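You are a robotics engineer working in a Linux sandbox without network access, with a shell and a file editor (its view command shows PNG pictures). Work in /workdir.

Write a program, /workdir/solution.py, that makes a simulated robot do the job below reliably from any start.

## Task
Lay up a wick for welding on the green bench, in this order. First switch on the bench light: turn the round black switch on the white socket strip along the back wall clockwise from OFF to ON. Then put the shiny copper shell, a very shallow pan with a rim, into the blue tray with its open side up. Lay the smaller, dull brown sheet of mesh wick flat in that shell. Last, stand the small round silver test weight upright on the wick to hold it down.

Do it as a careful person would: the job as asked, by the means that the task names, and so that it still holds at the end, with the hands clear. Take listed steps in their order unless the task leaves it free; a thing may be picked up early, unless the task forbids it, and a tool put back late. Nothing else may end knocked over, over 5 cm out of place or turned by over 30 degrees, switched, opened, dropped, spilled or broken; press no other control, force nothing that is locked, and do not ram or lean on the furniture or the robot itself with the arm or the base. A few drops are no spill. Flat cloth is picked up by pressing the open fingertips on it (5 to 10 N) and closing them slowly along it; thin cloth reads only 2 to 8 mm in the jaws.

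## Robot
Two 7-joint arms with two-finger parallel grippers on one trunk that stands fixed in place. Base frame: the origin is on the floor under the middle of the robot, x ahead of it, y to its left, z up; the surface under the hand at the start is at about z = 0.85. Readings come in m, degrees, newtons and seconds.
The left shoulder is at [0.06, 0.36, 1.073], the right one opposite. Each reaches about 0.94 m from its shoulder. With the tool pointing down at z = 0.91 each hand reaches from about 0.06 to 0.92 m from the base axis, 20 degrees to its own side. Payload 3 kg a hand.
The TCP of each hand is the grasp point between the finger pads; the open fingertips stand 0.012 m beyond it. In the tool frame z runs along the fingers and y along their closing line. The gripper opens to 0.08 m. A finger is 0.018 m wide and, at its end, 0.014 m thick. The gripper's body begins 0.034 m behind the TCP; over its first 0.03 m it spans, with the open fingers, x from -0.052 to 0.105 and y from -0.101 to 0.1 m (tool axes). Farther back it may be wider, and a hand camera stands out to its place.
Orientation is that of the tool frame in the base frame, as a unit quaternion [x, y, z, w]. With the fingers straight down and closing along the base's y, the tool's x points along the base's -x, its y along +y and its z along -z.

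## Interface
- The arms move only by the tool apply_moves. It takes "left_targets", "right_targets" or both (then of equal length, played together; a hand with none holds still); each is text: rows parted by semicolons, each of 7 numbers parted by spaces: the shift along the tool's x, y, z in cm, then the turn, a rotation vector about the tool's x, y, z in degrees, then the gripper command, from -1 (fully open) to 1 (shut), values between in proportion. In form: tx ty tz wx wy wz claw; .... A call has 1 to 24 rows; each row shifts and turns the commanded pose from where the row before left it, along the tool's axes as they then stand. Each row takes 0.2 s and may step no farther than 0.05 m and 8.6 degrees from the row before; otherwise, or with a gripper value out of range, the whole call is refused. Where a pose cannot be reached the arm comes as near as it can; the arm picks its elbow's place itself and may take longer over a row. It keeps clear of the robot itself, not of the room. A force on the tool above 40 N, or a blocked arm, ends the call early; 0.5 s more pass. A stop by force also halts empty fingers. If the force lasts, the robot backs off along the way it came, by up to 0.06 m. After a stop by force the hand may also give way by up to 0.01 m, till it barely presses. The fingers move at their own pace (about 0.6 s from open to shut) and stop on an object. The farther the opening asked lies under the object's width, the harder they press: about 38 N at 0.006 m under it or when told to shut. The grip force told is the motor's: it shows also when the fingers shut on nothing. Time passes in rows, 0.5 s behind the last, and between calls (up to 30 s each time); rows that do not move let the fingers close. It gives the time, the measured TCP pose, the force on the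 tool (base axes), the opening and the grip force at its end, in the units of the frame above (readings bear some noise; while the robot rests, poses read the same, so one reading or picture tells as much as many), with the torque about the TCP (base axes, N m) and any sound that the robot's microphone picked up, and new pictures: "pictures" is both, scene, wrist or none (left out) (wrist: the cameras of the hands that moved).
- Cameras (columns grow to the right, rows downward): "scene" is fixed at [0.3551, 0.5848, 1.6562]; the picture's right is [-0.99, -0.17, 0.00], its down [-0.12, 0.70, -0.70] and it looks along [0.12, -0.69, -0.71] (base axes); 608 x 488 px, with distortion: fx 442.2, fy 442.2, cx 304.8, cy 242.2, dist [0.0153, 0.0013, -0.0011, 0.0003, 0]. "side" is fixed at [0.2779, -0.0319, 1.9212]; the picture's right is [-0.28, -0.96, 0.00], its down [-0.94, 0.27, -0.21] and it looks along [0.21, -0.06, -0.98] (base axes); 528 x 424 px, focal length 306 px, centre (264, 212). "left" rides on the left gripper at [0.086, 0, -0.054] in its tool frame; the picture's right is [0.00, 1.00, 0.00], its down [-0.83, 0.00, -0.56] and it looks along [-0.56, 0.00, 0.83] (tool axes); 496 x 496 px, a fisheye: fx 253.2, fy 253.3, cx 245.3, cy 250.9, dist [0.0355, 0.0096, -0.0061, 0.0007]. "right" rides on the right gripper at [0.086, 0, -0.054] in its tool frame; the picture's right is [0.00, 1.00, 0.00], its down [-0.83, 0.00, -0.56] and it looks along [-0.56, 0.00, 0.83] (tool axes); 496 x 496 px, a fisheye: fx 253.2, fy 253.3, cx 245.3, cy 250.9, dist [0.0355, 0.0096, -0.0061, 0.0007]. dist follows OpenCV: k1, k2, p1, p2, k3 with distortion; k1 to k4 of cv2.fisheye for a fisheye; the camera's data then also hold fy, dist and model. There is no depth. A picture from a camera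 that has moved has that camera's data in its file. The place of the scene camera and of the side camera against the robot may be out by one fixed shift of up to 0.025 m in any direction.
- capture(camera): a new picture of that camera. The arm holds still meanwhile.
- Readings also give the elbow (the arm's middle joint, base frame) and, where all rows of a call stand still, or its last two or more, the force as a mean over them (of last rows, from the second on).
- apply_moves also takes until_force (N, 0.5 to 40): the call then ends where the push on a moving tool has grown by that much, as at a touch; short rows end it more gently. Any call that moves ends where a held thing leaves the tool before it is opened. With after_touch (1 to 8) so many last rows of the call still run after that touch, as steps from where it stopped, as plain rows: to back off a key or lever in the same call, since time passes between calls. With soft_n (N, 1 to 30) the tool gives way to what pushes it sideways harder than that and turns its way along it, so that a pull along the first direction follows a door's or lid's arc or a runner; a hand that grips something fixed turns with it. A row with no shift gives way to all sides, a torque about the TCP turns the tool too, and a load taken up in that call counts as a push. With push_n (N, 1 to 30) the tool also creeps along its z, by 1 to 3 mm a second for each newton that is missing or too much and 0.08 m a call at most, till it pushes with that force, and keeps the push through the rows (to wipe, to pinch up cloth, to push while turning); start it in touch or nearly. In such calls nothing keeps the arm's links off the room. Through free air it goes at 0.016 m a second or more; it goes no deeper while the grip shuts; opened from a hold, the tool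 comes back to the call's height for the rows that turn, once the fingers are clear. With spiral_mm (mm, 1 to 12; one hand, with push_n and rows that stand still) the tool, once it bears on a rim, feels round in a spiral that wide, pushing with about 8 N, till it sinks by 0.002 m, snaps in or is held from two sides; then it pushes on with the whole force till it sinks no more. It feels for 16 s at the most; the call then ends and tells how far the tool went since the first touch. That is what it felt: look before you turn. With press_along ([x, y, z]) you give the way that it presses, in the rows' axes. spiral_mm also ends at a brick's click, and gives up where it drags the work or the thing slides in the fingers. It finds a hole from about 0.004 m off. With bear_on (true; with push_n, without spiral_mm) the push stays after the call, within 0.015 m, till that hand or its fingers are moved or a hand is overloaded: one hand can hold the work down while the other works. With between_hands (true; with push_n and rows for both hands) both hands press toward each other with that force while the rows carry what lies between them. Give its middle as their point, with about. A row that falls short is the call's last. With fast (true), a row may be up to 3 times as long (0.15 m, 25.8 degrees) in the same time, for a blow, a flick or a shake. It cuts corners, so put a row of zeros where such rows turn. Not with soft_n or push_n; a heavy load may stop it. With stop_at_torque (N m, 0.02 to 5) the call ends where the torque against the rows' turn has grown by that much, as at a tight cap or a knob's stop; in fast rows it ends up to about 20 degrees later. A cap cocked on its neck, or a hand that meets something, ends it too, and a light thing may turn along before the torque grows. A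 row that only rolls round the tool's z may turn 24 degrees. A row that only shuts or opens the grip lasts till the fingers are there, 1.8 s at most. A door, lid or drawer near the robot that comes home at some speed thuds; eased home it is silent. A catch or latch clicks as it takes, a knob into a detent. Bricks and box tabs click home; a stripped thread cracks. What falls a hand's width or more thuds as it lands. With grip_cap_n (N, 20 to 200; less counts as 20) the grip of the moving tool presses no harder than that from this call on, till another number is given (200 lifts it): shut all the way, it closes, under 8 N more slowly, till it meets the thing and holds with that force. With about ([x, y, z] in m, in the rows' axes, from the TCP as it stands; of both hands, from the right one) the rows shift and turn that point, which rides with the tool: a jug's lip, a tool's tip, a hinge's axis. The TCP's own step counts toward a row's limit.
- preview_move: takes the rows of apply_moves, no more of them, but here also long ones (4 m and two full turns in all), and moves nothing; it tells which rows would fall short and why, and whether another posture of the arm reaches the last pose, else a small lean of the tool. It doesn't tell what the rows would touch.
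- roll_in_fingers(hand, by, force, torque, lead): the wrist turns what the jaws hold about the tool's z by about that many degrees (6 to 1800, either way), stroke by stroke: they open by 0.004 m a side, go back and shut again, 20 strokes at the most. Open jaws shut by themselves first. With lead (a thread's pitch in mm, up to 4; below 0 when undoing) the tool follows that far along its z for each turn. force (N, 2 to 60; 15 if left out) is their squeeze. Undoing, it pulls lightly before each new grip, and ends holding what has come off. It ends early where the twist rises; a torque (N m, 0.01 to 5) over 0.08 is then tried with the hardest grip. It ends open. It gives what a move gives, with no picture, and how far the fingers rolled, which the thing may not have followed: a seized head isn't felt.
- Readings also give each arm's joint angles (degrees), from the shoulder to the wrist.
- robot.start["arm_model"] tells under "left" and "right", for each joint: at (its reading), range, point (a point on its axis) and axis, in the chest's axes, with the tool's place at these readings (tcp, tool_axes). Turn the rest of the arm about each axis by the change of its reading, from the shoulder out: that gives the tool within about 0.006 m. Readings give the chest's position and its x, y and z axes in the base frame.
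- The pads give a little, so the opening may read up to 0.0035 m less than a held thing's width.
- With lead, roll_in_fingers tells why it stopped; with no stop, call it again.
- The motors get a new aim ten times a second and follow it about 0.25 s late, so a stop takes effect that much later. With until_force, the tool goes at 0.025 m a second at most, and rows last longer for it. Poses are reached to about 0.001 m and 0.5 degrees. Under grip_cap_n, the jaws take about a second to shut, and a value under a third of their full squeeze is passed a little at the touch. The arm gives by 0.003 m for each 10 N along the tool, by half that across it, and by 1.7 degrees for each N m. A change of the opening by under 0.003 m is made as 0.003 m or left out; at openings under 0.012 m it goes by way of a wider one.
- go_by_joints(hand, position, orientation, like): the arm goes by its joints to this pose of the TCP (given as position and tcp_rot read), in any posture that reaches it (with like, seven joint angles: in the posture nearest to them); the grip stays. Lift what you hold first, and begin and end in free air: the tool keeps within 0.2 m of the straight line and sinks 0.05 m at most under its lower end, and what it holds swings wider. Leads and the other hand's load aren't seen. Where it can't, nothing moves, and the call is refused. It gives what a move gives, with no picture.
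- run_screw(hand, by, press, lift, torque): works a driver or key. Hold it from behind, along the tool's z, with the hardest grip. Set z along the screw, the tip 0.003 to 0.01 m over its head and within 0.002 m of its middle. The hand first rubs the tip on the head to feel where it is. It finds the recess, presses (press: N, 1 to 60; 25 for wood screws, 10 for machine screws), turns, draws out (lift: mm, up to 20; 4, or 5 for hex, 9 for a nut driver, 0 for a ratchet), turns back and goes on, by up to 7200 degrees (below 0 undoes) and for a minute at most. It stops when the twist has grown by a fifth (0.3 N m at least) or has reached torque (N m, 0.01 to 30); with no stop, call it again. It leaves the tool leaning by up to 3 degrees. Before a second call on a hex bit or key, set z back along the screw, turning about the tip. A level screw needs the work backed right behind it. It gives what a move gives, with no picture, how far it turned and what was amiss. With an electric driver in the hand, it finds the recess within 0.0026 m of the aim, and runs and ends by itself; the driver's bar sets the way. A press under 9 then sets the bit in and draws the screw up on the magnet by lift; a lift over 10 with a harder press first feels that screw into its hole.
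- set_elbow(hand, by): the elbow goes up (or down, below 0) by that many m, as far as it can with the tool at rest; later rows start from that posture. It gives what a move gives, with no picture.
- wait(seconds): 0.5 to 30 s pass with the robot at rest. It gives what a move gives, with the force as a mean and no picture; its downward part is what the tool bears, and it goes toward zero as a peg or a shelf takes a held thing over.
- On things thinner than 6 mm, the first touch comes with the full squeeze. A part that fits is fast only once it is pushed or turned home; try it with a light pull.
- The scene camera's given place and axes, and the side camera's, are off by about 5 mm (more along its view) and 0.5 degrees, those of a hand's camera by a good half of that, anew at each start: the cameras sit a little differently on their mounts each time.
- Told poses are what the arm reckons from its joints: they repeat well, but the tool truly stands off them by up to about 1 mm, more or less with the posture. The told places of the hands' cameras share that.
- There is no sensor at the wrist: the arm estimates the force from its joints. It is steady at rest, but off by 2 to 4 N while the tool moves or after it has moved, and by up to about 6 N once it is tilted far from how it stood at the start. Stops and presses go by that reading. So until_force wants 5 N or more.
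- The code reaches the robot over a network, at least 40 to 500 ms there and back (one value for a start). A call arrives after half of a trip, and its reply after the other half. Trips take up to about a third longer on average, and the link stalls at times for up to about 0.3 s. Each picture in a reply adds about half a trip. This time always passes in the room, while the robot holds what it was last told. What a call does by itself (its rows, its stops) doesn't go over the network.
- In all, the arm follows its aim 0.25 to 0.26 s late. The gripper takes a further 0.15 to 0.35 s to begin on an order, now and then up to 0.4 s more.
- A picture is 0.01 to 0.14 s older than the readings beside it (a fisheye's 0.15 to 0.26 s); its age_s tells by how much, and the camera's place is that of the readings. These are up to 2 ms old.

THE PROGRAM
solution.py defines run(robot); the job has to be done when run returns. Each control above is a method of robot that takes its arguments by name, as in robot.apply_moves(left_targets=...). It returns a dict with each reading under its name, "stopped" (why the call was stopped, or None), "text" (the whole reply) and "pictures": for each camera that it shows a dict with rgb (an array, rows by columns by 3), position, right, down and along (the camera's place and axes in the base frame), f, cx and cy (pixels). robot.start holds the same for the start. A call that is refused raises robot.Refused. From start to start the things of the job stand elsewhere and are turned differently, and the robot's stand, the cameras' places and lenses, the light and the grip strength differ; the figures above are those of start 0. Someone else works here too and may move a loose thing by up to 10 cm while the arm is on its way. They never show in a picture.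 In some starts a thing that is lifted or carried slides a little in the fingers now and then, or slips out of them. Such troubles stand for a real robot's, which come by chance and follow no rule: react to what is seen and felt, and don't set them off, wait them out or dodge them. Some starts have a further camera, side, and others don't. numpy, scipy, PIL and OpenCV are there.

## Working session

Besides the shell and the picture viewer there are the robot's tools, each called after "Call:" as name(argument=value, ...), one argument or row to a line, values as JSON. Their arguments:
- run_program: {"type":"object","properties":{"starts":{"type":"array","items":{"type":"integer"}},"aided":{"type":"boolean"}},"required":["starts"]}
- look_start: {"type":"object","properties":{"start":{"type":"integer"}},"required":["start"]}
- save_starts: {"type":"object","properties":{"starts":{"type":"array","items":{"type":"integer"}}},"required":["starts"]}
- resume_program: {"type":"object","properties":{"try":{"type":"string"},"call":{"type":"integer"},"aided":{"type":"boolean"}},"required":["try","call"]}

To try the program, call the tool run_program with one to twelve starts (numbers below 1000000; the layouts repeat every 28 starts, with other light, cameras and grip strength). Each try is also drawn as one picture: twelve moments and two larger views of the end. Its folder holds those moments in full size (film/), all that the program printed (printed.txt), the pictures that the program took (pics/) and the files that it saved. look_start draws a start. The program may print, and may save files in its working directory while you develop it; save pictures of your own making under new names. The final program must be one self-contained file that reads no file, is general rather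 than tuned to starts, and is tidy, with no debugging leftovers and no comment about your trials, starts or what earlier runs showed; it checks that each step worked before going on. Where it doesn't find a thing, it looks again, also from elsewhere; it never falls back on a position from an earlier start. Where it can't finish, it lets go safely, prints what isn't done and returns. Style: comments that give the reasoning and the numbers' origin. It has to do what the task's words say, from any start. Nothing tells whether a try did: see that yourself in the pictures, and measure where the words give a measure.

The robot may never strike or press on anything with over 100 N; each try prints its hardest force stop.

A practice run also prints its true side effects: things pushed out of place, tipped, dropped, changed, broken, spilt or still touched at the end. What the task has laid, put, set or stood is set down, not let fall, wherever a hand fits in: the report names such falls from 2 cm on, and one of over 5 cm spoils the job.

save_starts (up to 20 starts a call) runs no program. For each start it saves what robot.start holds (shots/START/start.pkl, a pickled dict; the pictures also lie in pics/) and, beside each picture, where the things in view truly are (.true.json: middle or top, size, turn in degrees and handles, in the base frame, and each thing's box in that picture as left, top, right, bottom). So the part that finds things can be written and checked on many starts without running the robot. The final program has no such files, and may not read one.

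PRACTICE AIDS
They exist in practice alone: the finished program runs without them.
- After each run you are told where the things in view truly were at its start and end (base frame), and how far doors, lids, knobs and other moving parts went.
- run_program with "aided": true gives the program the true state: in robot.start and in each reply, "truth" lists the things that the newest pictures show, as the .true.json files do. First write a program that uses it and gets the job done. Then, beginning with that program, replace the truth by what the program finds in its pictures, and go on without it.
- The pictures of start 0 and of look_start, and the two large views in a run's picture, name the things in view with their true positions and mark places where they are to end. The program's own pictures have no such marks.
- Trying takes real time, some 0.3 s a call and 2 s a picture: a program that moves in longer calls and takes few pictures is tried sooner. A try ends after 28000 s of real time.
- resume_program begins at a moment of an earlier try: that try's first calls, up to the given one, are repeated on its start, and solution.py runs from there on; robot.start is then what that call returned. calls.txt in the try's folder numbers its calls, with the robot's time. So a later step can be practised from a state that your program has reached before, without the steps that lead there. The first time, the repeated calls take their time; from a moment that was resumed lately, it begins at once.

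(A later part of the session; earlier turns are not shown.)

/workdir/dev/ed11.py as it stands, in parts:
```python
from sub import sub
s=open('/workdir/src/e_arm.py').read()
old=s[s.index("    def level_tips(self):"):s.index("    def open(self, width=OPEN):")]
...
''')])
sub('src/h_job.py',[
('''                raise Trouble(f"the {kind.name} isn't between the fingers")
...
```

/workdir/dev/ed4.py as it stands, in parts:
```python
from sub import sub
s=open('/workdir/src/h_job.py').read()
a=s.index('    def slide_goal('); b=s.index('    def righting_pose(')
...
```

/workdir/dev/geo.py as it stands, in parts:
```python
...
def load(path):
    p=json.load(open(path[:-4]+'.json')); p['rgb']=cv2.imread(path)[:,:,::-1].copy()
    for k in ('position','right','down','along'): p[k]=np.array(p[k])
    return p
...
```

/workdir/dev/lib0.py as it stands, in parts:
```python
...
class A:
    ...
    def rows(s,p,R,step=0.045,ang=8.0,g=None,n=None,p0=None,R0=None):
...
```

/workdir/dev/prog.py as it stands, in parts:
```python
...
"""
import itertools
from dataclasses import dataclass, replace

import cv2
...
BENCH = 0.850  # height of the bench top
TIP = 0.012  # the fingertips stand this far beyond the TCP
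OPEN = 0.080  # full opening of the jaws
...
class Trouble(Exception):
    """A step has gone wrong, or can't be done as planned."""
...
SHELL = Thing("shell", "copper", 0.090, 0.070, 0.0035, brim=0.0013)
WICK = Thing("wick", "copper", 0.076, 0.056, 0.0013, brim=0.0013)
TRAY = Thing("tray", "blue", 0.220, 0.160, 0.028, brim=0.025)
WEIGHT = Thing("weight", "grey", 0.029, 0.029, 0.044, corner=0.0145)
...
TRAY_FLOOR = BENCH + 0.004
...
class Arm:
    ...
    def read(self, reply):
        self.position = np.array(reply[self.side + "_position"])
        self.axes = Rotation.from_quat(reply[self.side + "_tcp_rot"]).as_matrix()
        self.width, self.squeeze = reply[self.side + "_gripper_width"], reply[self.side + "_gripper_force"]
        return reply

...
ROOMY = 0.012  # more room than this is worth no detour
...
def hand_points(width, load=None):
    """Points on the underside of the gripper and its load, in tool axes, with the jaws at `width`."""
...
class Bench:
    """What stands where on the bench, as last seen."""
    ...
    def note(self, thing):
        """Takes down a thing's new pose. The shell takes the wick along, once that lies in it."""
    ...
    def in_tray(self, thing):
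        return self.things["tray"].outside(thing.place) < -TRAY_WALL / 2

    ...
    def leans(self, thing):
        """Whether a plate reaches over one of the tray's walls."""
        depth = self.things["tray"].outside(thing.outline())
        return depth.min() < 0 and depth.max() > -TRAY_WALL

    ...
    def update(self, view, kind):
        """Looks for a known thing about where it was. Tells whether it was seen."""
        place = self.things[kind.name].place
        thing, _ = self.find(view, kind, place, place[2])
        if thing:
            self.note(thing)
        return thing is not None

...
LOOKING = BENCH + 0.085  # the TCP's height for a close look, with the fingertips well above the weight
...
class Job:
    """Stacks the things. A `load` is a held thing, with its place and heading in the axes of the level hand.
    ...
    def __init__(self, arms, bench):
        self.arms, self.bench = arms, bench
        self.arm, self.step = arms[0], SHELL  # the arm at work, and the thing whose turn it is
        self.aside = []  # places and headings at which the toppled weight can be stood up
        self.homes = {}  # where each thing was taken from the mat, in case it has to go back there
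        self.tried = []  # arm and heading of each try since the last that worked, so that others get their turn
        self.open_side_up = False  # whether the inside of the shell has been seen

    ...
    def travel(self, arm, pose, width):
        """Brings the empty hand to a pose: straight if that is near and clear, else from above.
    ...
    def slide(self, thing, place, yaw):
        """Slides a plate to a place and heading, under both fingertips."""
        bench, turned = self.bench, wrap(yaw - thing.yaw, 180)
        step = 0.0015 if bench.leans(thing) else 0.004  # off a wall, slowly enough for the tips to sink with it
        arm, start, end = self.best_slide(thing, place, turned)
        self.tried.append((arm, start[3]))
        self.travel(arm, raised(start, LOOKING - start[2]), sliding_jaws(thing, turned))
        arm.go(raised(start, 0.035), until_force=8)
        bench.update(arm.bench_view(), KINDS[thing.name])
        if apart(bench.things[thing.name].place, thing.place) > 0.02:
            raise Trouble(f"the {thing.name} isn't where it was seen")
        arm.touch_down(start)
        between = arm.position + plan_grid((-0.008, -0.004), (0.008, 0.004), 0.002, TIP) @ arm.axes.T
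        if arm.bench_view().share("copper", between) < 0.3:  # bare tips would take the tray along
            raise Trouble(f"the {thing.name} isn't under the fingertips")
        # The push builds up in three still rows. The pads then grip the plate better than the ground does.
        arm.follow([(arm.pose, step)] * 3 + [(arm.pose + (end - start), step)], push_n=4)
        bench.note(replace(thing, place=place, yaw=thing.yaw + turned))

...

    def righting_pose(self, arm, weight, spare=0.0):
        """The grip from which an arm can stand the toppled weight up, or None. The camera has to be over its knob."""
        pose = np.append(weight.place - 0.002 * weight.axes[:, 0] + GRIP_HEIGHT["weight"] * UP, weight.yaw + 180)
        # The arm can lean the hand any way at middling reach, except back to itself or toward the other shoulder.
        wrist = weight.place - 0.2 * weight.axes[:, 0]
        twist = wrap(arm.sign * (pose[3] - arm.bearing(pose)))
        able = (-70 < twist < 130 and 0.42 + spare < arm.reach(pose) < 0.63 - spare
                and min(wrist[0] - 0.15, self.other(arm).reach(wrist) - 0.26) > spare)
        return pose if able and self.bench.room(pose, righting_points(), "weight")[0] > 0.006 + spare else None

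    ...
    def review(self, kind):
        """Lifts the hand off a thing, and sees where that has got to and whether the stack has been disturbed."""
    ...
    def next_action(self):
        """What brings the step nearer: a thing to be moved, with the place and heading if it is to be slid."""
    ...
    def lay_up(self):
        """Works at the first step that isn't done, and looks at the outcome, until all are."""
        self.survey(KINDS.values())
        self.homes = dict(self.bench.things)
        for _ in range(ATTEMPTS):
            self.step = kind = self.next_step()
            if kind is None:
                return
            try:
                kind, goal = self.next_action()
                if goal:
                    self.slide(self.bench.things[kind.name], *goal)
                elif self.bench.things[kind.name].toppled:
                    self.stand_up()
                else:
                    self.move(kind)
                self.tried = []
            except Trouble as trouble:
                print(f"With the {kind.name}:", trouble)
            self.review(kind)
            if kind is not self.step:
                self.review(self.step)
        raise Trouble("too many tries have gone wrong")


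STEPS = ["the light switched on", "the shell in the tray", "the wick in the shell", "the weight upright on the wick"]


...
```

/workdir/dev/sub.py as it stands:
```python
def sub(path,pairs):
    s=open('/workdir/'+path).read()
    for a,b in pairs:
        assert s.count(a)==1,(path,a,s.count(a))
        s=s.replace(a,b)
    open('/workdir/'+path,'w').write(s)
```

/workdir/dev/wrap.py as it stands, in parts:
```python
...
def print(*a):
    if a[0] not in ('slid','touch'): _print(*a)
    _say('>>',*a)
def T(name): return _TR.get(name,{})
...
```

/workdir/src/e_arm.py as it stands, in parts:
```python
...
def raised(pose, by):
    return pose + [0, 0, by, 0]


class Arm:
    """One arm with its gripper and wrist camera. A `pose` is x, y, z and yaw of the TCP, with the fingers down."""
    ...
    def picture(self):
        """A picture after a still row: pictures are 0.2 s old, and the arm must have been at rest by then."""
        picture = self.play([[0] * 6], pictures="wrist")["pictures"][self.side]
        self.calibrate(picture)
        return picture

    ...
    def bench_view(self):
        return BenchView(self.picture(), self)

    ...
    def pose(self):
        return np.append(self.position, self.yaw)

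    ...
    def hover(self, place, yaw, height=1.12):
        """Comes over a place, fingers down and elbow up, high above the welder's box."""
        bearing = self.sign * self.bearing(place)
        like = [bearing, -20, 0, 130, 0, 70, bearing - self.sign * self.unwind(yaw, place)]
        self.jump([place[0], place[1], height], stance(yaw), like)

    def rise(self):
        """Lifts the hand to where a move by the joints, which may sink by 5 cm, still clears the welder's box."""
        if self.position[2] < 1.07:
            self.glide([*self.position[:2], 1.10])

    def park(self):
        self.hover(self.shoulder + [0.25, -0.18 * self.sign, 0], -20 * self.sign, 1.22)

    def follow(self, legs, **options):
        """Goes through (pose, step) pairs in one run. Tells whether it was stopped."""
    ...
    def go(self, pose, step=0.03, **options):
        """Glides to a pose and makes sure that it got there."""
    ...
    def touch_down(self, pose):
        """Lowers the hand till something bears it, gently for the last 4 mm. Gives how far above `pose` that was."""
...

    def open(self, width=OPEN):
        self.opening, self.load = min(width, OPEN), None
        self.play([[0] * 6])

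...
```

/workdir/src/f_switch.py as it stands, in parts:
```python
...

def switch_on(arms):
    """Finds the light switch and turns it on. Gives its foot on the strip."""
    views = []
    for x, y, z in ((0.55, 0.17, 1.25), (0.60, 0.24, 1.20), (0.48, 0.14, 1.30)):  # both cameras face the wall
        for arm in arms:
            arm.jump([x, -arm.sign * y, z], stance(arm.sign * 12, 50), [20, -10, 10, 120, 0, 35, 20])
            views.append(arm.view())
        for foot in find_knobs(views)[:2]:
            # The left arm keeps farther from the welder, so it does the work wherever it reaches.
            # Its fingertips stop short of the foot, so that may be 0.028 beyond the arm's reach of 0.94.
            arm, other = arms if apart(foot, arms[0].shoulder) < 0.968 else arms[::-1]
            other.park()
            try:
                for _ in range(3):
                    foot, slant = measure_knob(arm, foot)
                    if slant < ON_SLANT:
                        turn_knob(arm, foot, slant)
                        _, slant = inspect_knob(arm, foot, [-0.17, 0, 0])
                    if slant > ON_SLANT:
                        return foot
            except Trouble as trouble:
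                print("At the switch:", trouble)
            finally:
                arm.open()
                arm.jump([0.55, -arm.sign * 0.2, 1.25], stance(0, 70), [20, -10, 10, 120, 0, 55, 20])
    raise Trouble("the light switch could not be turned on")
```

```bash
cd /workdir/dev && sed -n 1,58p ../src/d_things.py | grep -n "TRAY\|def \|class " ; cat > ed12.py <<'EOF'
from sub import sub
sub('src/e_arm.py',[('''    def open(self, width=OPEN):
''','''    def drag(self, shift, step):
        """Presses the tips on what is under them and takes that along. The push builds up in three still rows."""
        self.follow([(self.pose, step)] * 3 + [(self.pose + shift, step)], push_n=4)

    def open(self, width=OPEN):
''')])
sub('src/h_job.py',[
('''        # The push builds up in three still rows. The pads then grip the plate better than the ground does.
        arm.follow([(arm.pose, step)] * 3 + [(arm.pose + (end - start), step)], push_n=4)
''','''        arm.drag(end - start, step)  # the pads grip the plate better than the ground does
'''),
('''        self.tried = []  # arm and heading''','''        self.dragged = np.zeros(3)  # how far the tray has come along with plates that were slid in it
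        self.tried = []  # arm and heading'''),
('''    def righting_pose(self, arm, weight, spare=0.0):
''','''    def put_tray_back(self):
        """Slides the dragged tray back, with the tips on its bare floor. With no room for them, it is left for now."""
        bench, tray, shift, width, ways = self.bench, self.bench.things["tray"], np.append(-self.dragged, 0), 0.03, []
        for arm, x, turned in itertools.product(self.arms, np.linspace(-0.075, 0.075, 11), range(0, 360, 30)):
            start = np.append(tray.place + tray.axes @ [x, 0, TRAY_FLOOR - BENCH + TIP], tray.yaw + turned)
            end = raised(start + shift, tray.height)  # the walls come along, so the room is reckoned above them
            room = min(*bench.room([start, end], hand_points(width)), ROOMY)
            strain = sum(arm.strain(pose, pose[3]) for pose in (start, end)) + (arm is not self.arm)
            if room > 0.004 and strain < np.inf:  # the nearer to its middle, the less the tray will turn
                ways.append((0.002 * strain + 0.1 * abs(x) - room, arm, start))
        if not ways or bench.leans(bench.things["shell"]) or bench.leans(bench.things["wick"]):
            return
        _, arm, start = min(ways, key=lambda way: way[0])
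        try:
            self.travel(arm, raised(start, LOOKING - start[2]), width)
            arm.go(raised(start, 0.035), until_force=8)
            if abs(arm.touch_down(start)) > 0.0025:
                raise Trouble("the fingertips didn't come down on its floor")
            arm.drag(shift, 0.004)
            bench.things.update({name: replace(thing, place=thing.place + shift[:3])
                                 for name, thing in bench.things.items() if bench.in_tray(thing)})
        except Trouble as trouble:
            print("With the tray:", trouble)
        self.review(WICK if bench.in_tray(bench.things["wick"]) else SHELL)
        self.dragged += bench.things["tray"].place - tray.place

    def righting_pose(self, arm, weight, spare=0.0):
'''),
('''                return
            try:
                kind, goal = self.next_action()
''','''                return
            tray, goal = self.bench.things["tray"], None
            try:
                kind, goal = self.next_action()
'''),
('''                self.review(self.step)
''','''                self.review(self.step)
            if goal:
                self.dragged += self.bench.things["tray"].place - tray.place
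            if np.linalg.norm(self.dragged) > 0.02:  # well before it is 5 cm out of place
                self.put_tray_back()
'''),
])
EOF
python3 ed12.py; cd ..; cat > dev/x_drag.py <<'EOF'

# practice only: slide plates with a hard push, so that the tray comes along
_slide=Job.slide; _drag=Arm.drag; _HARD=[False]
def _s(self,*a):
    _HARD[0]=True
    try: return _slide(self,*a)
    finally: _HARD[0]=False
Job.slide=_s
def _d(self,shift,step):
    t0=np.array(T('wick tray')['centre'])
    if _HARD[0]: self.follow([(self.pose, step)] * 3 + [(self.pose + shift, step)], push_n=_PUSH)
    else: _drag(self,shift,step)
    _print('plate' if _HARD[0] else 'TRAY',(shift[:2]*1000).round(),'tray moved',((np.array(T('wick tray')['centre'])-t0)[:2]*1000).round(),T('wick tray')['yaw'])
Arm.drag=_d
_PUSH=9
EOF
cat src/z_dbg.py dev/x_askew.py dev/x_drag.py > dev/x_tmp.py && sh dev/build.sh dev/x_tmp.py && python3 -m py_compile solution.py; awk 'length>120' dev/prog.py
```

```text
4:class Thing:
17:    def axes(self):
21:    def toppled(self):
25:    def span(self):
29:    def outside(self, points):
34:    def distance(self, points):
39:    def outline(self):
49:TRAY = Thing("tray", "blue", 0.220, 0.160, 0.028, brim=0.025)
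53:TRAY_FLOOR = BENCH + 0.004
54:TRAY_WALL = 0.006
```

```bash
cd /workdir/dev && cat > ed13.py <<'EOF'
from sub import sub
s=open('/workdir/src/h_job.py').read()
old=s[s.index("    def put_tray_back(self):"):s.index("    def righting_pose(self")]
sub('src/h_job.py',[(old,'''    def put_tray_back(self):
        """Slides the dragged tray back, with the tips on its bare floor. With no room for them, it is left for now."""
        bench, after, tray = self.bench, copy(self.bench), self.bench.things["tray"]
        after.things = {name: replace(thing, place=thing.place - self.dragged * bench.in_tray(thing))
                        for name, thing in bench.things.items()}
        shift, width, ways = np.append(-self.dragged, 0), 0.03, []
        for arm, x, turned in itertools.product(self.arms, np.linspace(-0.075, 0.075, 11), range(0, 360, 30)):
            start = np.append(tray.place + tray.axes @ [x, 0, TRAY_FLOOR - BENCH + TIP], tray.yaw + turned)
            room = min(bench.room(start, hand_points(width))[0], after.room(start + shift, hand_points(width))[0])
            strain = sum(arm.strain(pose, pose[3]) for pose in (start, start + shift)) + (arm is not self.arm)
            if room > 0.004 and strain < np.inf:  # the nearer to its middle, the less the tray will turn
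                ways.append((0.002 * strain + 0.1 * abs(x) - min(room, ROOMY), arm, start))
        if not ways or bench.leans(bench.things["shell"]) or bench.leans(bench.things["wick"]):
            return
        _, arm, start = min(ways, key=lambda way: way[0])
        try:
            self.travel(arm, raised(start, LOOKING - start[2]), width)
            arm.go(raised(start, 0.035), until_force=8)
            if abs(arm.touch_down(start)) > 0.0025:
                raise Trouble("the fingertips didn't come down on its floor")
            arm.drag(shift, 0.004)
            bench.things = after.things
        except Trouble as trouble:
            print("With the tray:", trouble)
        self.review(WICK if bench.in_tray(bench.things["wick"]) else SHELL)
        self.dragged += bench.things["tray"].place - tray.place

''')])
sub('src/a_head.py',[("import itertools\n","import itertools\nfrom copy import copy\n")])
EOF
python3 ed13.py; cd ..; sh dev/build.sh dev/x_tmp.py && python3 -m py_compile solution.py; awk 'length>120' dev/prog.py; sed -n 26,46p src/d_things.py
```

```text
        """Its size along y; for a held thing, that is from jaw to jaw."""
        return abs(self.axes[1, :2]) @ [self.length, self.width]

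    def outside(self, points):
        """How far points lie outside its footprint; negative inside."""
        beyond = np.abs((points - self.place) @ self.axes[:, :2]) - [self.length / 2, self.width / 2] + self.corner
        return np.linalg.norm(np.maximum(beyond, 0), axis=-1) + np.minimum(beyond.max(axis=-1), 0) - self.corner

    def distance(self, points):
        """How far points lie beside or above it; negative inside."""
        beside, above = self.outside(points), points[..., 2] - self.place[2] - self.height
        return np.hypot(np.maximum(beside, 0), np.maximum(above, 0)) + np.minimum(np.maximum(beside, above), 0)

    def outline(self):
        """Points round its underside."""
        along = np.linspace(-1, 1, 9)
        ring = [(a, b, 0) for end in (-1, 1) for t in along for a, b in ((end, t), (t, end))]
        return self.place + (np.array(ring) * [self.length / 2, self.width / 2, 0]) @ self.axes.T


# Shell and wick both range from dark brown to white glare with the light, so their sizes tell them apart.
```

Call:
run_program(
  starts=[19621,16808,16813,16816,19614,19620,19626,19601],
  aided=true,
)

```text
start 19621: the program ran to its end; ended at 265 s after 139 calls; force stops 0; side effects: none; picture: runs/068_start19621/film.png
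truly, at the start (base frame, m): wick bench light switch middle [0.979, -0.07, 1.05], turned to 0.0 degrees (shut 0.0, open 90.0); clean shell middle [0.517, -0.286, 0.852], turned -127.0 degrees; wick tray top [0.481, -0.06, 0.854], turned 83.0 degrees; mesh wick middle [0.313, -0.05, 0.851], turned -61.0 degrees; test weight middle [0.324, 0.075, 0.872], turned 168.0 degrees; spot welder ram middle [0.685, -0.5, 1.049], slid to -0.0 (shut 0.0, open 0.04); spot welder lever middle [0.723, -0.551, 1.172], turned to -0.0 degrees (shut 0.0, open 75.0); spot welder power switch middle [0.598, -0.27, 0.91], turned to 0.0 degrees (shut 0.0, open 90.0); wick tray middle [0.481, -0.06, 0.864], turned 83.0 degrees
truly, at the end (base frame, m): wick bench light switch middle [0.979, -0.07, 1.05], turned to 90.0 degrees (shut 0.0, open 90.0); clean shell middle [0.481, -0.061, 0.856], turned 173.0 degrees; wick tray top [0.481, -0.06, 0.854], turned 83.0 degrees; mesh wick middle [0.481, -0.063, 0.858], turned -7.0 degrees; test weight middle [0.482, -0.062, 0.881], turned 161.0 degrees; wick tray middle [0.481, -0.06, 0.864], turned 83.0 degrees; spot welder power switch middle [0.598, -0.27, 0.91], turned to 0.0 degrees (shut 0.0, open 90.0); contact thermometer middle [0.425, 0.714, 0.862], turned 70.0 degrees
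truly, parts that move: wick bench light switch turns from 0 (shut) to 90 (open) degrees: 0 at the start, 0 to 90 on the way, 90 at the end; spot welder ram slides from 0 (shut) to 40 (open) mm: -0 at the start, -0 to -0 on the way, -0 at the end; spot welder lever turns from 0 (shut) to 75 (open) degrees: -0 at the start, -0 to -0 on the way, -0 at the end; spot welder power switch turns from 0 (shut) to 90 (open) degrees: 0 at the start, 0 to 0 on the way, 0 at the end; wick bench shells drawer slides from 0 (shut) to 384 (open) mm: 0 at the start, 0 to 0 on the way, 0 at the end
plate [-12.   7.] tray moved [0. 0.] 83.0
DROP [41. 17.] -64 call 86
With the wick: dropped
plate [ 12. -40.] tray moved [0. 0.] 83.0
END wick [-0.2  2.   2. ] yaw 0 tilt 0 | weight [-0.9 -1.1 23. ] tilt 0 | shell [-1. -0. -8.] 0
Done: the light switched on, the shell in the tray, the wick in the shell, the weight upright on the wick

start 16808: the program ran to its end; ended at 404 s after 190 calls; force stops 0; side effects: none; picture: runs/068_start16808/film.png
truly, at the start (base frame, m): wick bench light switch middle [0.929, -0.02, 1.05], turned to 0.0 degrees (shut 0.0, open 90.0); clean shell middle [0.394, -0.194, 0.852], turned -79.0 degrees; wick tray top [0.475, -0.008, 0.854], turned -103.0 degrees; mesh wick middle [0.317, 0.062, 0.851], turned 161.0 degrees; test weight middle [0.263, -0.019, 0.872], turned -31.0 degrees; spot welder ram middle [0.635, -0.45, 1.049], slid to -0.0 (shut 0.0, open 0.04); spot welder lever middle [0.673, -0.501, 1.172], turned to -0.0 degrees (shut 0.0, open 75.0); spot welder power switch middle [0.548, -0.22, 0.91], turned to 0.0 degrees (shut 0.0, open 90.0); powder can middle [0.765, -0.319, 1.574], turned -92.0 degrees; powder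 can middle [0.764, -0.435, 1.574], turned -87.0 degrees
truly, at the end (base frame, m): wick bench light switch middle [0.929, -0.02, 1.05], turned to 90.0 degrees (shut 0.0, open 90.0); clean shell middle [0.465, -0.018, 0.856], turned -11.0 degrees; wick tray top [0.473, 0.002, 0.854], turned -103.0 degrees; mesh wick middle [0.464, -0.018, 0.858], turned 169.0 degrees; test weight middle [0.466, -0.017, 0.881], turned -27.0 degrees; spot welder power switch middle [0.548, -0.22, 0.91], turned to 0.0 degrees (shut 0.0, open 90.0); wick tray middle [0.473, 0.002, 0.864], turned -103.0 degrees; spot welder lever middle [0.673, -0.501, 1.172], turned to -0.0 degrees (shut 0.0, open 75.0); spot welder ram middle [0.635, -0.45, 1.049], slid to -0.0 (shut 0.0, open 0.04); hand brush middle [0.29, -0.811, 0.889], turned 90.0 degrees; powder spoon middle [0.39, -0.73, 0.857], turned -10.0 degrees
truly, parts that move: wick bench light switch turns from 0 (shut) to 90 (open) degrees: 0 at the start, 0 to 90 on the way, 90 at the end; spot welder ram slides from 0 (shut) to 40 (open) mm: -0 at the start, -0 to -0 on the way, -0 at the end; spot welder lever turns from 0 (shut) to 75 (open) degrees: -0 at the start, -0 to -0 on the way, -0 at the end; spot welder power switch turns from 0 (shut) to 90 (open) degrees: 0 at the start, 0 to 0 on the way, 0 at the end; wick bench shells drawer slides from 0 (shut) to 384 (open) mm: 0 at the start, 0 to 0 on the way, 0 at the end; wick bench powder drawer slides from 0 (shut) to 384 (open) mm: 0 at the start, 0 to 0 on the way, 0 at the end
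plate [12. -7.] tray moved [0. 0.] -103.0
DROP [46. -2.] -58 call 84
With the wick: dropped
plate [  8. -65.] tray moved [0. 0.] -103.0
plate [-9. 55.] tray moved [-1. 10.] -103.0
plate [ -3. -47.] tray moved [0. 0.] -103.0
plate [ 3. 44.] tray moved [0. 0.] -103.0
plate [-4.  1.] tray moved [0. 0.] -103.0
END wick [-1.  -0.2  2. ] yaw 0 tilt 0 | weight [ 1.8  1.4 23. ] tilt 0 | shell [21. -3. -8.] 0
Done: the light switched on, the shell in the tray, the wick in the shell, the weight upright on the wick

start 16813: the program ran to its end; ended at 333 s after 170 calls; force stops 0; side effects: none; picture: runs/068_start16813/film.png
truly, at the start (base frame, m): wick bench light switch middle [0.929, -0.07, 1.05], turned to 0.0 degrees (shut 0.0, open 90.0); clean shell middle [0.431, -0.046, 0.852], turned -174.0 degrees; wick tray top [0.489, 0.166, 0.854], turned 89.0 degrees; mesh wick middle [0.409, -0.184, 0.851], turned -103.0 degrees; test weight middle [0.497, 0.023, 0.872], turned 18.0 degrees; spot welder power switch middle [0.548, -0.27, 0.91], turned to 0.0 degrees (shut 0.0, open 90.0); wick tray middle [0.489, 0.166, 0.864], turned 89.0 degrees; spot welder ram middle [0.635, -0.5, 1.049], slid to -0.0 (shut 0.0, open 0.04); spot welder lever middle [0.673, -0.551, 1.172], turned to -0.0 degrees (shut 0.0, open 75.0); powder can middle [0.764, -0.249, 1.574], turned -88.0 degrees
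truly, at the end (base frame, m): wick bench light switch middle [0.929, -0.07, 1.05], turned to 90.0 degrees (shut 0.0, open 90.0); clean shell middle [0.494, 0.164, 0.856], turned 179.0 degrees; wick tray top [0.489, 0.164, 0.854], turned 89.0 degrees; mesh wick middle [0.495, 0.163, 0.858], turned 179.0 degrees; test weight middle [0.494, 0.163, 0.881], turned 17.0 degrees; wick tray middle [0.489, 0.164, 0.864], turned 89.0 degrees; spot welder lever middle [0.673, -0.551, 1.172], turned to -0.0 degrees (shut 0.0, open 75.0); spot welder ram middle [0.635, -0.5, 1.049], slid to -0.0 (shut 0.0, open 0.04); spot welder power switch middle [0.548, -0.27, 0.91], turned to 0.0 degrees (shut 0.0, open 90.0); hand brush middle [0.29, -0.861, 0.889], turned 90.0 degrees
truly, parts that move: wick bench light switch turns from 0 (shut) to 90 (open) degrees: 0 at the start, 0 to 90 on the way, 90 at the end; spot welder power switch turns from 0 (shut) to 90 (open) degrees: 0 at the start, 0 to 0 on the way, 0 at the end; spot welder ram slides from 0 (shut) to 40 (open) mm: -0 at the start, -0 to -0 on the way, -0 at the end; spot welder lever turns from 0 (shut) to 75 (open) degrees: -0 at the start, -0 to -0 on the way, -0 at the end; wick bench shells drawer slides from 0 (shut) to 384 (open) mm: 0 at the start, 0 to 0 on the way, 0 at the end; wick bench powder drawer slides from 0 (shut) to 384 (open) mm: 0 at the start, 0 to 0 on the way, 0 at the end
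With the wick: the wick slipped out of the fingers
DROP [-18. -17.] 70 call 94
With the wick: dropped
plate [-16.  19.] tray moved [0. 0.] 89.0
With the wick: the wick slipped out of the fingers
plate [5. 0.] tray moved [0. 0.] 89.0
END wick [-1.  1.  2.] yaw 0 tilt 0 | weight [ 1.  0. 23.] tilt 0 | shell [ 0. -5. -8.] 0
Done: the light switched on, the shell in the tray, the wick in the shell, the weight upright on the wick

start 16816: the program ran to its end; ended at 248 s after 136 calls; force stops 0; side effects: none; picture: runs/068_start16816/film.png
truly, at the start (base frame, m): wick bench light switch middle [0.929, -0.02, 1.05], turned to 0.0 degrees (shut 0.0, open 90.0); clean shell middle [0.434, -0.219, 0.852], turned -64.0 degrees; wick tray top [0.44, 0.011, 0.854], turned 108.0 degrees; mesh wick middle [0.271, 0.063, 0.851], turned 60.0 degrees; test weight middle [0.321, 0.2, 0.872], turned 84.0 degrees; spot welder lever middle [0.674, -0.501, 1.172], turned to -0.0 degrees (shut 0.0, open 75.0); spot welder ram middle [0.635, -0.45, 1.049], slid to -0.0 (shut 0.0, open 0.04); spot welder power switch middle [0.548, -0.22, 0.91], turned to 0.0 degrees (shut 0.0, open 90.0); mesh roll middle [0.759, 0.12, 1.6], turned -91.0 degrees
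truly, at the end (base frame, m): wick bench light switch middle [0.929, -0.02, 1.05], turned to 90.0 degrees (shut 0.0, open 90.0); clean shell middle [0.439, 0.011, 0.856], turned -72.0 degrees; wick tray top [0.44, 0.011, 0.854], turned 108.0 degrees; mesh wick middle [0.44, 0.012, 0.858], turned 108.0 degrees; test weight middle [0.44, 0.012, 0.881], turned 87.0 degrees; wick tray middle [0.44, 0.011, 0.864], turned 108.0 degrees; spot welder power switch middle [0.548, -0.22, 0.91], turned to 0.0 degrees (shut 0.0, open 90.0); contact thermometer middle [0.375, 0.764, 0.862], turned 70.0 degrees
truly, parts that move: wick bench light switch turns from 0 (shut) to 90 (open) degrees: 0 at the start, 0 to 90 on the way, 90 at the end; spot welder lever turns from 0 (shut) to 75 (open) degrees: -0 at the start, -0 to -0 on the way, -0 at the end; spot welder ram slides from 0 (shut) to 40 (open) mm: -0 at the start, -0 to -0 on the way, -0 at the end; spot welder power switch turns from 0 (shut) to 90 (open) degrees: 0 at the start, 0 to 0 on the way, 0 at the end; wick bench shells drawer slides from 0 (shut) to 384 (open) mm: 0 at the start, 0 to 0 on the way, 0 at the end
With the shell: the shell isn't where it was seen
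DROP [25. 16.] -32 call 86
With the wick: dropped
plate [ 23. -19.] tray moved [0. 0.] 108.0
END wick [-0.6  1.3  2. ] yaw 0 tilt 0 | weight [ 0.  0. 23.] tilt 0 | shell [ 0.  1. -8.] 0
Done: the light switched on, the shell in the tray, the wick in the shell, the weight upright on the wick

start 19614: the program ran to its end; ended at 211 s after 114 calls; force stops 0; side effects: none; picture: runs/068_start19614/film.png
truly, at the start (base frame, m): wick bench light switch middle [0.929, -0.07, 1.05], turned to 0.0 degrees (shut 0.0, open 90.0); clean shell middle [0.463, -0.381, 0.852], turned 10.0 degrees; wick tray top [0.465, 0.123, 0.854], turned -106.0 degrees; mesh wick middle [0.285, -0.134, 0.851], turned 90.0 degrees; test weight middle [0.434, -0.07, 0.872], turned 177.0 degrees; spot welder lever middle [0.673, -0.551, 1.172], turned to -0.0 degrees (shut 0.0, open 75.0); spot welder ram middle [0.635, -0.5, 1.049], slid to -0.0 (shut 0.0, open 0.04); spot welder power switch middle [0.548, -0.27, 0.91], turned to 0.0 degrees (shut 0.0, open 90.0); mesh roll middle [0.76, -0.034, 1.6], turned -90.0 degrees; wick tray middle [0.465, 0.123, 0.864], turned -106.0 degrees; mesh roll middle [0.76, -0.142, 1.6], turned -87.0 degrees
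truly, at the end (base frame, m): wick bench light switch middle [0.929, -0.07, 1.05], turned to 90.0 degrees (shut 0.0, open 90.0); clean shell middle [0.465, 0.121, 0.856], turned -16.0 degrees; wick tray top [0.465, 0.121, 0.854], turned -106.0 degrees; mesh wick middle [0.465, 0.121, 0.858], turned 168.0 degrees; test weight middle [0.464, 0.121, 0.881], turned 177.0 degrees; wick tray middle [0.465, 0.121, 0.864], turned -106.0 degrees; spot welder lever middle [0.673, -0.551, 1.172], turned to -0.0 degrees (shut 0.0, open 75.0); spot welder ram middle [0.635, -0.5, 1.049], slid to -0.0 (shut 0.0, open 0.04); spot welder power switch middle [0.548, -0.27, 0.91], turned to 0.0 degrees (shut 0.0, open 90.0); hand brush middle [0.29, -0.861, 0.889], turned 90.0 degrees; powder spoon middle [0.39, -0.78, 0.857], turned -10.0 degrees
truly, parts that move: wick bench light switch turns from 0 (shut) to 90 (open) degrees: 0 at the start, 0 to 90 on the way, 90 at the end; spot welder lever turns from 0 (shut) to 75 (open) degrees: -0 at the start, -0 to -0 on the way, -0 at the end; spot welder ram slides from 0 (shut) to 40 (open) mm: -0 at the start, -0 to -0 on the way, -0 at the end; spot welder power switch turns from 0 (shut) to 90 (open) degrees: 0 at the start, 0 to 0 on the way, 0 at the end
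DROP [36.  5.] 5 call 70
With the wick: dropped
plate [ -3. -35.] tray moved [ 0. -1.] -106.0
plate [-1. -3.] tray moved [0. 0.] -106.0
END wick [0. 0. 2.] yaw 4 tilt 0 | weight [-1.  -0.3 23. ] tilt 0 | shell [ 0.  0. -8.] 0
Done: the light switched on, the shell in the tray, the wick in the shell, the weight upright on the wick

start 19620: the program ran to its end; ended at 267 s after 134 calls; force stops 0; side effects: none; picture: runs/068_start19620/film.png
truly, at the start (base frame, m): wick bench light switch middle [0.929, -0.07, 1.05], turned to 0.0 degrees (shut 0.0, open 90.0); clean shell middle [0.343, -0.42, 0.852], turned 67.0 degrees; wick tray top [0.5, -0.049, 0.855], turned -80.0 degrees; mesh wick middle [0.324, -0.175, 0.851], turned 134.0 degrees; test weight middle [0.391, 0.186, 0.872], turned 91.0 degrees; spot welder lever middle [0.674, -0.551, 1.172], turned to -0.0 degrees (shut 0.0, open 75.0); spot welder ram middle [0.635, -0.5, 1.049], slid to -0.0 (shut 0.0, open 0.04); spot welder power switch middle [0.548, -0.27, 0.91], turned to 0.0 degrees (shut 0.0, open 90.0); powder can middle [0.764, -0.249, 1.574], turned -88.0 degrees
truly, at the end (base frame, m): wick bench light switch middle [0.929, -0.07, 1.05], turned to 90.0 degrees (shut 0.0, open 90.0); clean shell middle [0.485, -0.028, 0.856], turned 11.0 degrees; wick tray top [0.501, -0.051, 0.855], turned -80.0 degrees; mesh wick middle [0.485, -0.028, 0.859], turned -169.0 degrees; test weight middle [0.486, -0.03, 0.881], turned 85.0 degrees; wick tray middle [0.501, -0.051, 0.865], turned -80.0 degrees; spot welder power switch middle [0.548, -0.27, 0.91], turned to 0.0 degrees (shut 0.0, open 90.0); spot welder lever middle [0.674, -0.551, 1.172], turned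 to -0.0 degrees (shut 0.0, open 75.0); spot welder ram middle [0.635, -0.5, 1.049], slid to -0.0 (shut 0.0, open 0.04); hand brush middle [0.29, -0.861, 0.889], turned 90.0 degrees
truly, parts that move: wick bench light switch turns from 0 (shut) to 90 (open) degrees: 0 at the start, 0 to 90 on the way, 90 at the end; spot welder lever turns from 0 (shut) to 75 (open) degrees: -0 at the start, -0 to -0 on the way, -0 at the end; spot welder ram slides from 0 (shut) to 40 (open) mm: -0 at the start, -0 to -0 on the way, -0 at the end; spot welder power switch turns from 0 (shut) to 90 (open) degrees: 0 at the start, 0 to 0 on the way, 0 at the end; wick bench shells drawer slides from 0 (shut) to 384 (open) mm: 0 at the start, 0 to 0 on the way, 0 at the end
With the wick: the wick isn't where it was seen
DROP [33. 10.] 13 call 81
With the wick: dropped
plate [ 16. -31.] tray moved [ 1. -1.] -80.0
END wick [0. 0. 3.] yaw 0 tilt 1 | weight [ 0.6 -2.2 22. ] tilt 1 | shell [-25. -12.  -9.] 1
Done: the light switched on, the shell in the tray, the wick in the shell, the weight upright on the wick

start 19626: the program ran to its end; ended at 258 s after 144 calls; force stops 0; side effects: none; picture: runs/068_start19626/film.png
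truly, at the start (base frame, m): wick bench light switch middle [0.929, 0.03, 1.05], turned to 0.0 degrees (shut 0.0, open 90.0); clean shell middle [0.33, -0.317, 0.852], turned 74.0 degrees; wick tray top [0.472, -0.136, 0.854], turned -86.0 degrees; mesh wick middle [0.274, -0.016, 0.851], turned -61.0 degrees; test weight middle [0.382, 0.239, 0.872], turned 97.0 degrees; spot welder lever middle [0.674, -0.451, 1.172], turned to -0.0 degrees (shut 0.0, open 75.0); spot welder ram middle [0.635, -0.4, 1.049], slid to -0.0 (shut 0.0, open 0.04); spot welder power switch middle [0.548, -0.17, 0.91], turned to 0.0 degrees (shut 0.0, open 90.0); mesh roll middle [0.759, 0.17, 1.6], turned -91.0 degrees; mesh roll middle [0.76, 0.066, 1.6], turned -90.0 degrees
truly, at the end (base frame, m): wick bench light switch middle [0.929, 0.03, 1.05], turned to 90.0 degrees (shut 0.0, open 90.0); clean shell middle [0.457, -0.119, 0.856], turned -176.0 degrees; wick tray top [0.472, -0.136, 0.854], turned -86.0 degrees; mesh wick middle [0.457, -0.119, 0.858], turned -176.0 degrees; test weight middle [0.456, -0.119, 0.881], turned 71.0 degrees; spot welder power switch middle [0.548, -0.17, 0.91], turned to 0.0 degrees (shut 0.0, open 90.0); wick tray middle [0.472, -0.136, 0.864], turned -86.0 degrees; spot welder ram middle [0.635, -0.4, 1.049], slid to -0.0 (shut 0.0, open 0.04); spot welder lever middle [0.674, -0.451, 1.172], turned to -0.0 degrees (shut 0.0, open 75.0); contact thermometer middle [0.375, 0.814, 0.862], turned 70.0 degrees
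truly, parts that move: wick bench light switch turns from 0 (shut) to 90 (open) degrees: 0 at the start, 0 to 90 on the way, 90 at the end; spot welder lever turns from 0 (shut) to 75 (open) degrees: -0 at the start, -0 to -0 on the way, -0 at the end; spot welder ram slides from 0 (shut) to 40 (open) mm: -0 at the start, -0 to -0 on the way, -0 at the end; spot welder power switch turns from 0 (shut) to 90 (open) degrees: 0 at the start, 0 to 0 on the way, 0 at the end; wick bench shells drawer slides from 0 (shut) to 384 (open) mm: 0 at the start, 0 to 0 on the way, 0 at the end
With the wick: the wick slipped out of the fingers
With the wick: the wick slipped out of the fingers
plate [ -1. -42.] tray moved [0. 0.] -86.0
END wick [0. 0. 2.] yaw 0 tilt 0 | weight [ 1.  -0.1 23. ] tilt 0 | shell [-18. -14.  -8.] 0
Done: the light switched on, the shell in the tray, the wick in the shell, the weight upright on the wick

start 19601: the program ran to its end; ended at 264 s after 142 calls; force stops 0; side effects: none; picture: runs/068_start19601/film.png
truly, at the start (base frame, m): wick bench light switch middle [0.929, -0.02, 1.05], turned to 0.0 degrees (shut 0.0, open 90.0); clean shell middle [0.302, -0.047, 0.852], turned -10.0 degrees; wick tray top [0.457, -0.005, 0.854], turned 95.0 degrees; mesh wick middle [0.315, -0.151, 0.851], turned -42.0 degrees; test weight middle [0.257, 0.145, 0.872], turned -120.0 degrees; spot welder lever middle [0.673, -0.501, 1.172], turned to -0.0 degrees (shut 0.0, open 75.0); spot welder ram middle [0.635, -0.45, 1.049], slid to -0.0 (shut 0.0, open 0.04); spot welder power switch middle [0.548, -0.22, 0.91], turned to 0.0 degrees (shut 0.0, open 90.0); powder can middle [0.765, -0.319, 1.574], turned -92.0 degrees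; powder can middle [0.764, -0.435, 1.574], turned -87.0 degrees; mesh roll middle [0.76, 0.12, 1.6], turned -91.0 degrees; wick tray middle [0.457, -0.005, 0.864], turned 95.0 degrees
truly, at the end (base frame, m): wick bench light switch middle [0.929, -0.02, 1.05], turned to 90.0 degrees (shut 0.0, open 90.0); clean shell middle [0.457, 0.002, 0.856], turned 5.0 degrees; wick tray top [0.457, -0.005, 0.854], turned 95.0 degrees; mesh wick middle [0.459, 0.001, 0.858], turned 4.0 degrees; test weight middle [0.457, 0.004, 0.881], turned -115.0 degrees; wick tray middle [0.457, -0.005, 0.864], turned 95.0 degrees; spot welder power switch middle [0.548, -0.22, 0.91], turned to 0.0 degrees (shut 0.0, open 90.0); contact thermometer middle [0.375, 0.764, 0.862], turned 70.0 degrees
truly, parts that move: wick bench light switch turns from 0 (shut) to 90 (open) degrees: 0 at the start, 0 to 90 on the way, 90 at the end; spot welder lever turns from 0 (shut) to 75 (open) degrees: -0 at the start, -0 to -0 on the way, -0 at the end; spot welder ram slides from 0 (shut) to 40 (open) mm: -0 at the start, -0 to -0 on the way, -0 at the end; spot welder power switch turns from 0 (shut) to 90 (open) degrees: 0 at the start, 0 to 0 on the way, 0 at the end; wick bench shells drawer slides from 0 (shut) to 384 (open) mm: 0 at the start, 0 to 0 on the way, 0 at the end; wick bench powder drawer slides from 0 (shut) to 384 (open) mm: 0 at the start, 0 to 0 on the way, 0 at the end
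With the shell: the shell isn't where it was seen
DROP [-34.   3.] -58 call 82
With the wick: dropped
plate [ 1. 34.] tray moved [0. 0.] 95.0
plate [0. 9.] tray moved [0. 0.] 95.0
END wick [ 1.9 -1.2  2. ] yaw -1 tilt 0 | weight [-1.7  3.2 23. ] tilt 0 | shell [ 7. -1. -8.] 0
Done: the light switched on, the shell in the tray, the wick in the shell, the weight upright on the wick
```

```bash
cd /workdir && cat > dev/x_res.py <<'EOF'

def run(robot):
    pics={}
    for s in('left','right'): pics.update(robot.capture(camera=s)['pictures'])
    robot.start=dict(robot.start,pictures=pics)
    arms=[Arm(robot,'left'),Arm(robot,'right')]
    for a in arms:
        a.rise(); a.open()
    arms[0].park(); arms[0].picture(); arms[1].hover([0.40,-0.05],0); arms[1].bench_view()
    job=Job(arms,Bench(np.array([_FOOT,-0.07,1.05]))); job.arm=arms[1]
    for k in (TRAY,SHELL,WICK,WEIGHT):
        t=T(_NM[k.name]); job.bench.note(replace(k,place=np.array(t['centre']),yaw=t['yaw']))
    sv=job.survey; n=[0]
    def s(kinds):
        n[0]+=1
        if n[0]>1: sv(kinds)
        else: job.review(WICK)
    job.survey=s
    job.lay_up(); _print('dragged',job.dragged)
EOF
grep -n "return" src/f_switch.py | tail -5; grep -n "KNOB\w* *=\|^BAR\|^DISC" src/c_knob.py src/f_switch.py | head; python3 - <<'EOF'
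import re
s=open('/workdir/src/f_switch.py').read()
print(s[s.index('def switch_on'):])
EOF
```

```text
16:    return read_knob(arm.view(), foot)
31:    return foot, slant
84:                        return foot
src/c_knob.py:3:KNOB_RADIUS = 0.0175  # of its round body
src/c_knob.py:4:KNOB_FRONT = 0.026  # the bar of the knob stands this far proud of the socket strip
src/c_knob.py:5:KNOB_BODY = 0.010  # and its round body, whose outline is seen, this far on average
src/f_switch.py:5:KNOB_STANCES = {"left": (12, -10, 180, [38, 72, -52, 48, -35, -10, -93]),
def switch_on(arms):
    """Finds the light switch and turns it on. Gives its foot on the strip."""
    views = []
    for x, y, z in ((0.55, 0.17, 1.25), (0.60, 0.24, 1.20), (0.48, 0.14, 1.30)):  # both cameras face the wall
        for arm in arms:
            arm.jump([x, -arm.sign * y, z], stance(arm.sign * 12, 50), [20, -10, 10, 120, 0, 35, 20])
            views.append(arm.view())
        for foot in find_knobs(views)[:2]:
            # The left arm keeps farther from the welder, so it does the work wherever it reaches.
            # Its fingertips stop short of the foot, so that may be 0.028 beyond the arm's reach of 0.94.
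            arm, other = arms if apart(foot, arms[0].shoulder) < 0.968 else arms[::-1]
            other.park()
            try:
                for _ in range(3):
                    foot, slant = measure_knob(arm, foot)
                    if slant < ON_SLANT:
                        turn_knob(arm, foot, slant)
                        _, slant = inspect_knob(arm, foot, [-0.17, 0, 0])
                    if slant > ON_SLANT:
                        return foot
            except Trouble as trouble:
                print("At the switch:", trouble)
            finally:
                arm.open()
                arm.jump([0.55, -arm.sign * 0.2, 1.25], stance(0, 70), [20, -10, 10, 120, 0, 55, 20])
    raise Trouble("the light switch could not be turned on")
```

```bash
cd /workdir && (cat src/z_dbg.py; sed -n '/^_slide=/,$p' dev/x_drag.py | sed 's/_PUSH=9/_PUSH=4/'; echo "_FOOT=0.979"; cat dev/x_res.py) > dev/x_tmp.py && sh dev/build.sh dev/x_tmp.py && python3 -m py_compile solution.py
```

```text
(no output)
```

Call:
resume_program(
  try="067_start19621",
  call=107,
  aided=true,
)

```text
start 19621: the program ran to its end; ended at 412 s after 120 calls; force stops 5, the hardest at 40 N; side effects: none; picture: runs/069_start19621/film.png
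truly, at the start (base frame, m): wick bench light switch middle [0.979, -0.07, 1.05], turned to 0.0 degrees (shut 0.0, open 90.0); clean shell middle [0.517, -0.286, 0.852], turned -127.0 degrees; wick tray top [0.481, -0.06, 0.854], turned 83.0 degrees; mesh wick middle [0.313, -0.05, 0.851], turned -61.0 degrees; test weight middle [0.324, 0.075, 0.872], turned 168.0 degrees; spot welder ram middle [0.685, -0.5, 1.049], slid to -0.0 (shut 0.0, open 0.04); spot welder lever middle [0.723, -0.551, 1.172], turned to -0.0 degrees (shut 0.0, open 75.0); spot welder power switch middle [0.598, -0.27, 0.91], turned to 0.0 degrees (shut 0.0, open 90.0); wick tray middle [0.481, -0.06, 0.864], turned 83.0 degrees
truly, at the end (base frame, m): wick bench light switch middle [0.979, -0.07, 1.05], turned to 90.0 degrees (shut 0.0, open 90.0); clean shell middle [0.49, -0.058, 0.856], turned 173.0 degrees; wick tray top [0.479, -0.059, 0.854], turned 83.0 degrees; mesh wick middle [0.489, -0.059, 0.858], turned -8.0 degrees; test weight middle [0.491, -0.059, 0.881], turned 174.0 degrees; wick tray middle [0.479, -0.059, 0.864], turned 83.0 degrees; spot welder power switch middle [0.598, -0.27, 0.91], turned to 0.0 degrees (shut 0.0, open 90.0); contact thermometer middle [0.425, 0.714, 0.862], turned 70.0 degrees
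truly, parts that move: wick bench light switch turns from 0 (shut) to 90 (open) degrees: 0 at the start, 0 to 90 on the way, 90 at the end; spot welder ram slides from 0 (shut) to 40 (open) mm: -0 at the start, -0 to -0 on the way, -0 at the end; spot welder lever turns from 0 (shut) to 75 (open) degrees: -0 at the start, -0 to -0 on the way, -0 at the end; spot welder power switch turns from 0 (shut) to 90 (open) degrees: 0 at the start, 0 to 0 on the way, 0 at the end; wick bench shells drawer slides from 0 (shut) to 384 (open) mm: 0 at the start, 0 to 0 on the way, 0 at the end; wick bench powder drawer slides from 0 (shut) to 384 (open) mm: 0 at the start, 0 to 0 on the way, 0 at the end
plate [49. -1.] tray moved [0. 0.] 83.0
With the wick: the wick isn't under the fingertips
plate [30. 13.] tray moved [0. 0.] 83.0
With the weight: the weight isn't where it was seen
With the weight: the weight slipped out of the fingers
END wick [0.9 1.1 2. ] yaw -1 tilt 0 | weight [-2.  -0.2 23. ] tilt 0 | shell [  2. -11.  -8.] 0
dragged [-0.002  -0.0005  0.    ]
```

```bash
cd /workdir && grep -v "fit \|find \|confirm" runs/069_start19621/trace.txt | sed -E 's/ q\[[^]]*\]//' | cut -c1-130 | grep -B2 -A1 "passed its limit" | head -40
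```

```text
(no output)
```

```bash
cd /workdir && python3 - <<'EOF'
import pickle,numpy as np
L=pickle.load(open('runs/069_start19621/log.pkl','rb'))
for i,e in enumerate(L):
    if e.get('stopped') and 'until_force' not in e['kw']: print(i,e['clock'],e['call'],e['stopped'][:140],{k:v for k,v in e['kw'].items() if 'targets' not in k})
import re
print([ (i,l) for i,e in enumerate(L) for l in e['text'].split('\n') if l.startswith('stops so far')][::12])
EOF
```

```text
24 233.5 apply_moves stopped in row 2 (right hand): the force on the tool passed its limit at 40 N (the readings are from after the stop); the commanded pose is  {'push_n': 4}
94 366.9 apply_moves stopped in row 12 (left hand): the held thing left the tool; the commanded pose is now the measured one {}
[(20, 'stops so far: 1, the hardest at 40 N'), (32, 'stops so far: 5, the hardest at 40 N'), (44, 'stops so far: 5, the hardest at 40 N'), (56, 'stops so far: 5, the hardest at 40 N'), (68, 'stops so far: 5, the hardest at 40 N'), (80, 'stops so far: 5, the hardest at 40 N'), (92, 'stops so far: 5, the hardest at 40 N'), (104, 'stops so far: 5, the hardest at 40 N'), (116, 'stops so far: 5, the hardest at 40 N')]
```

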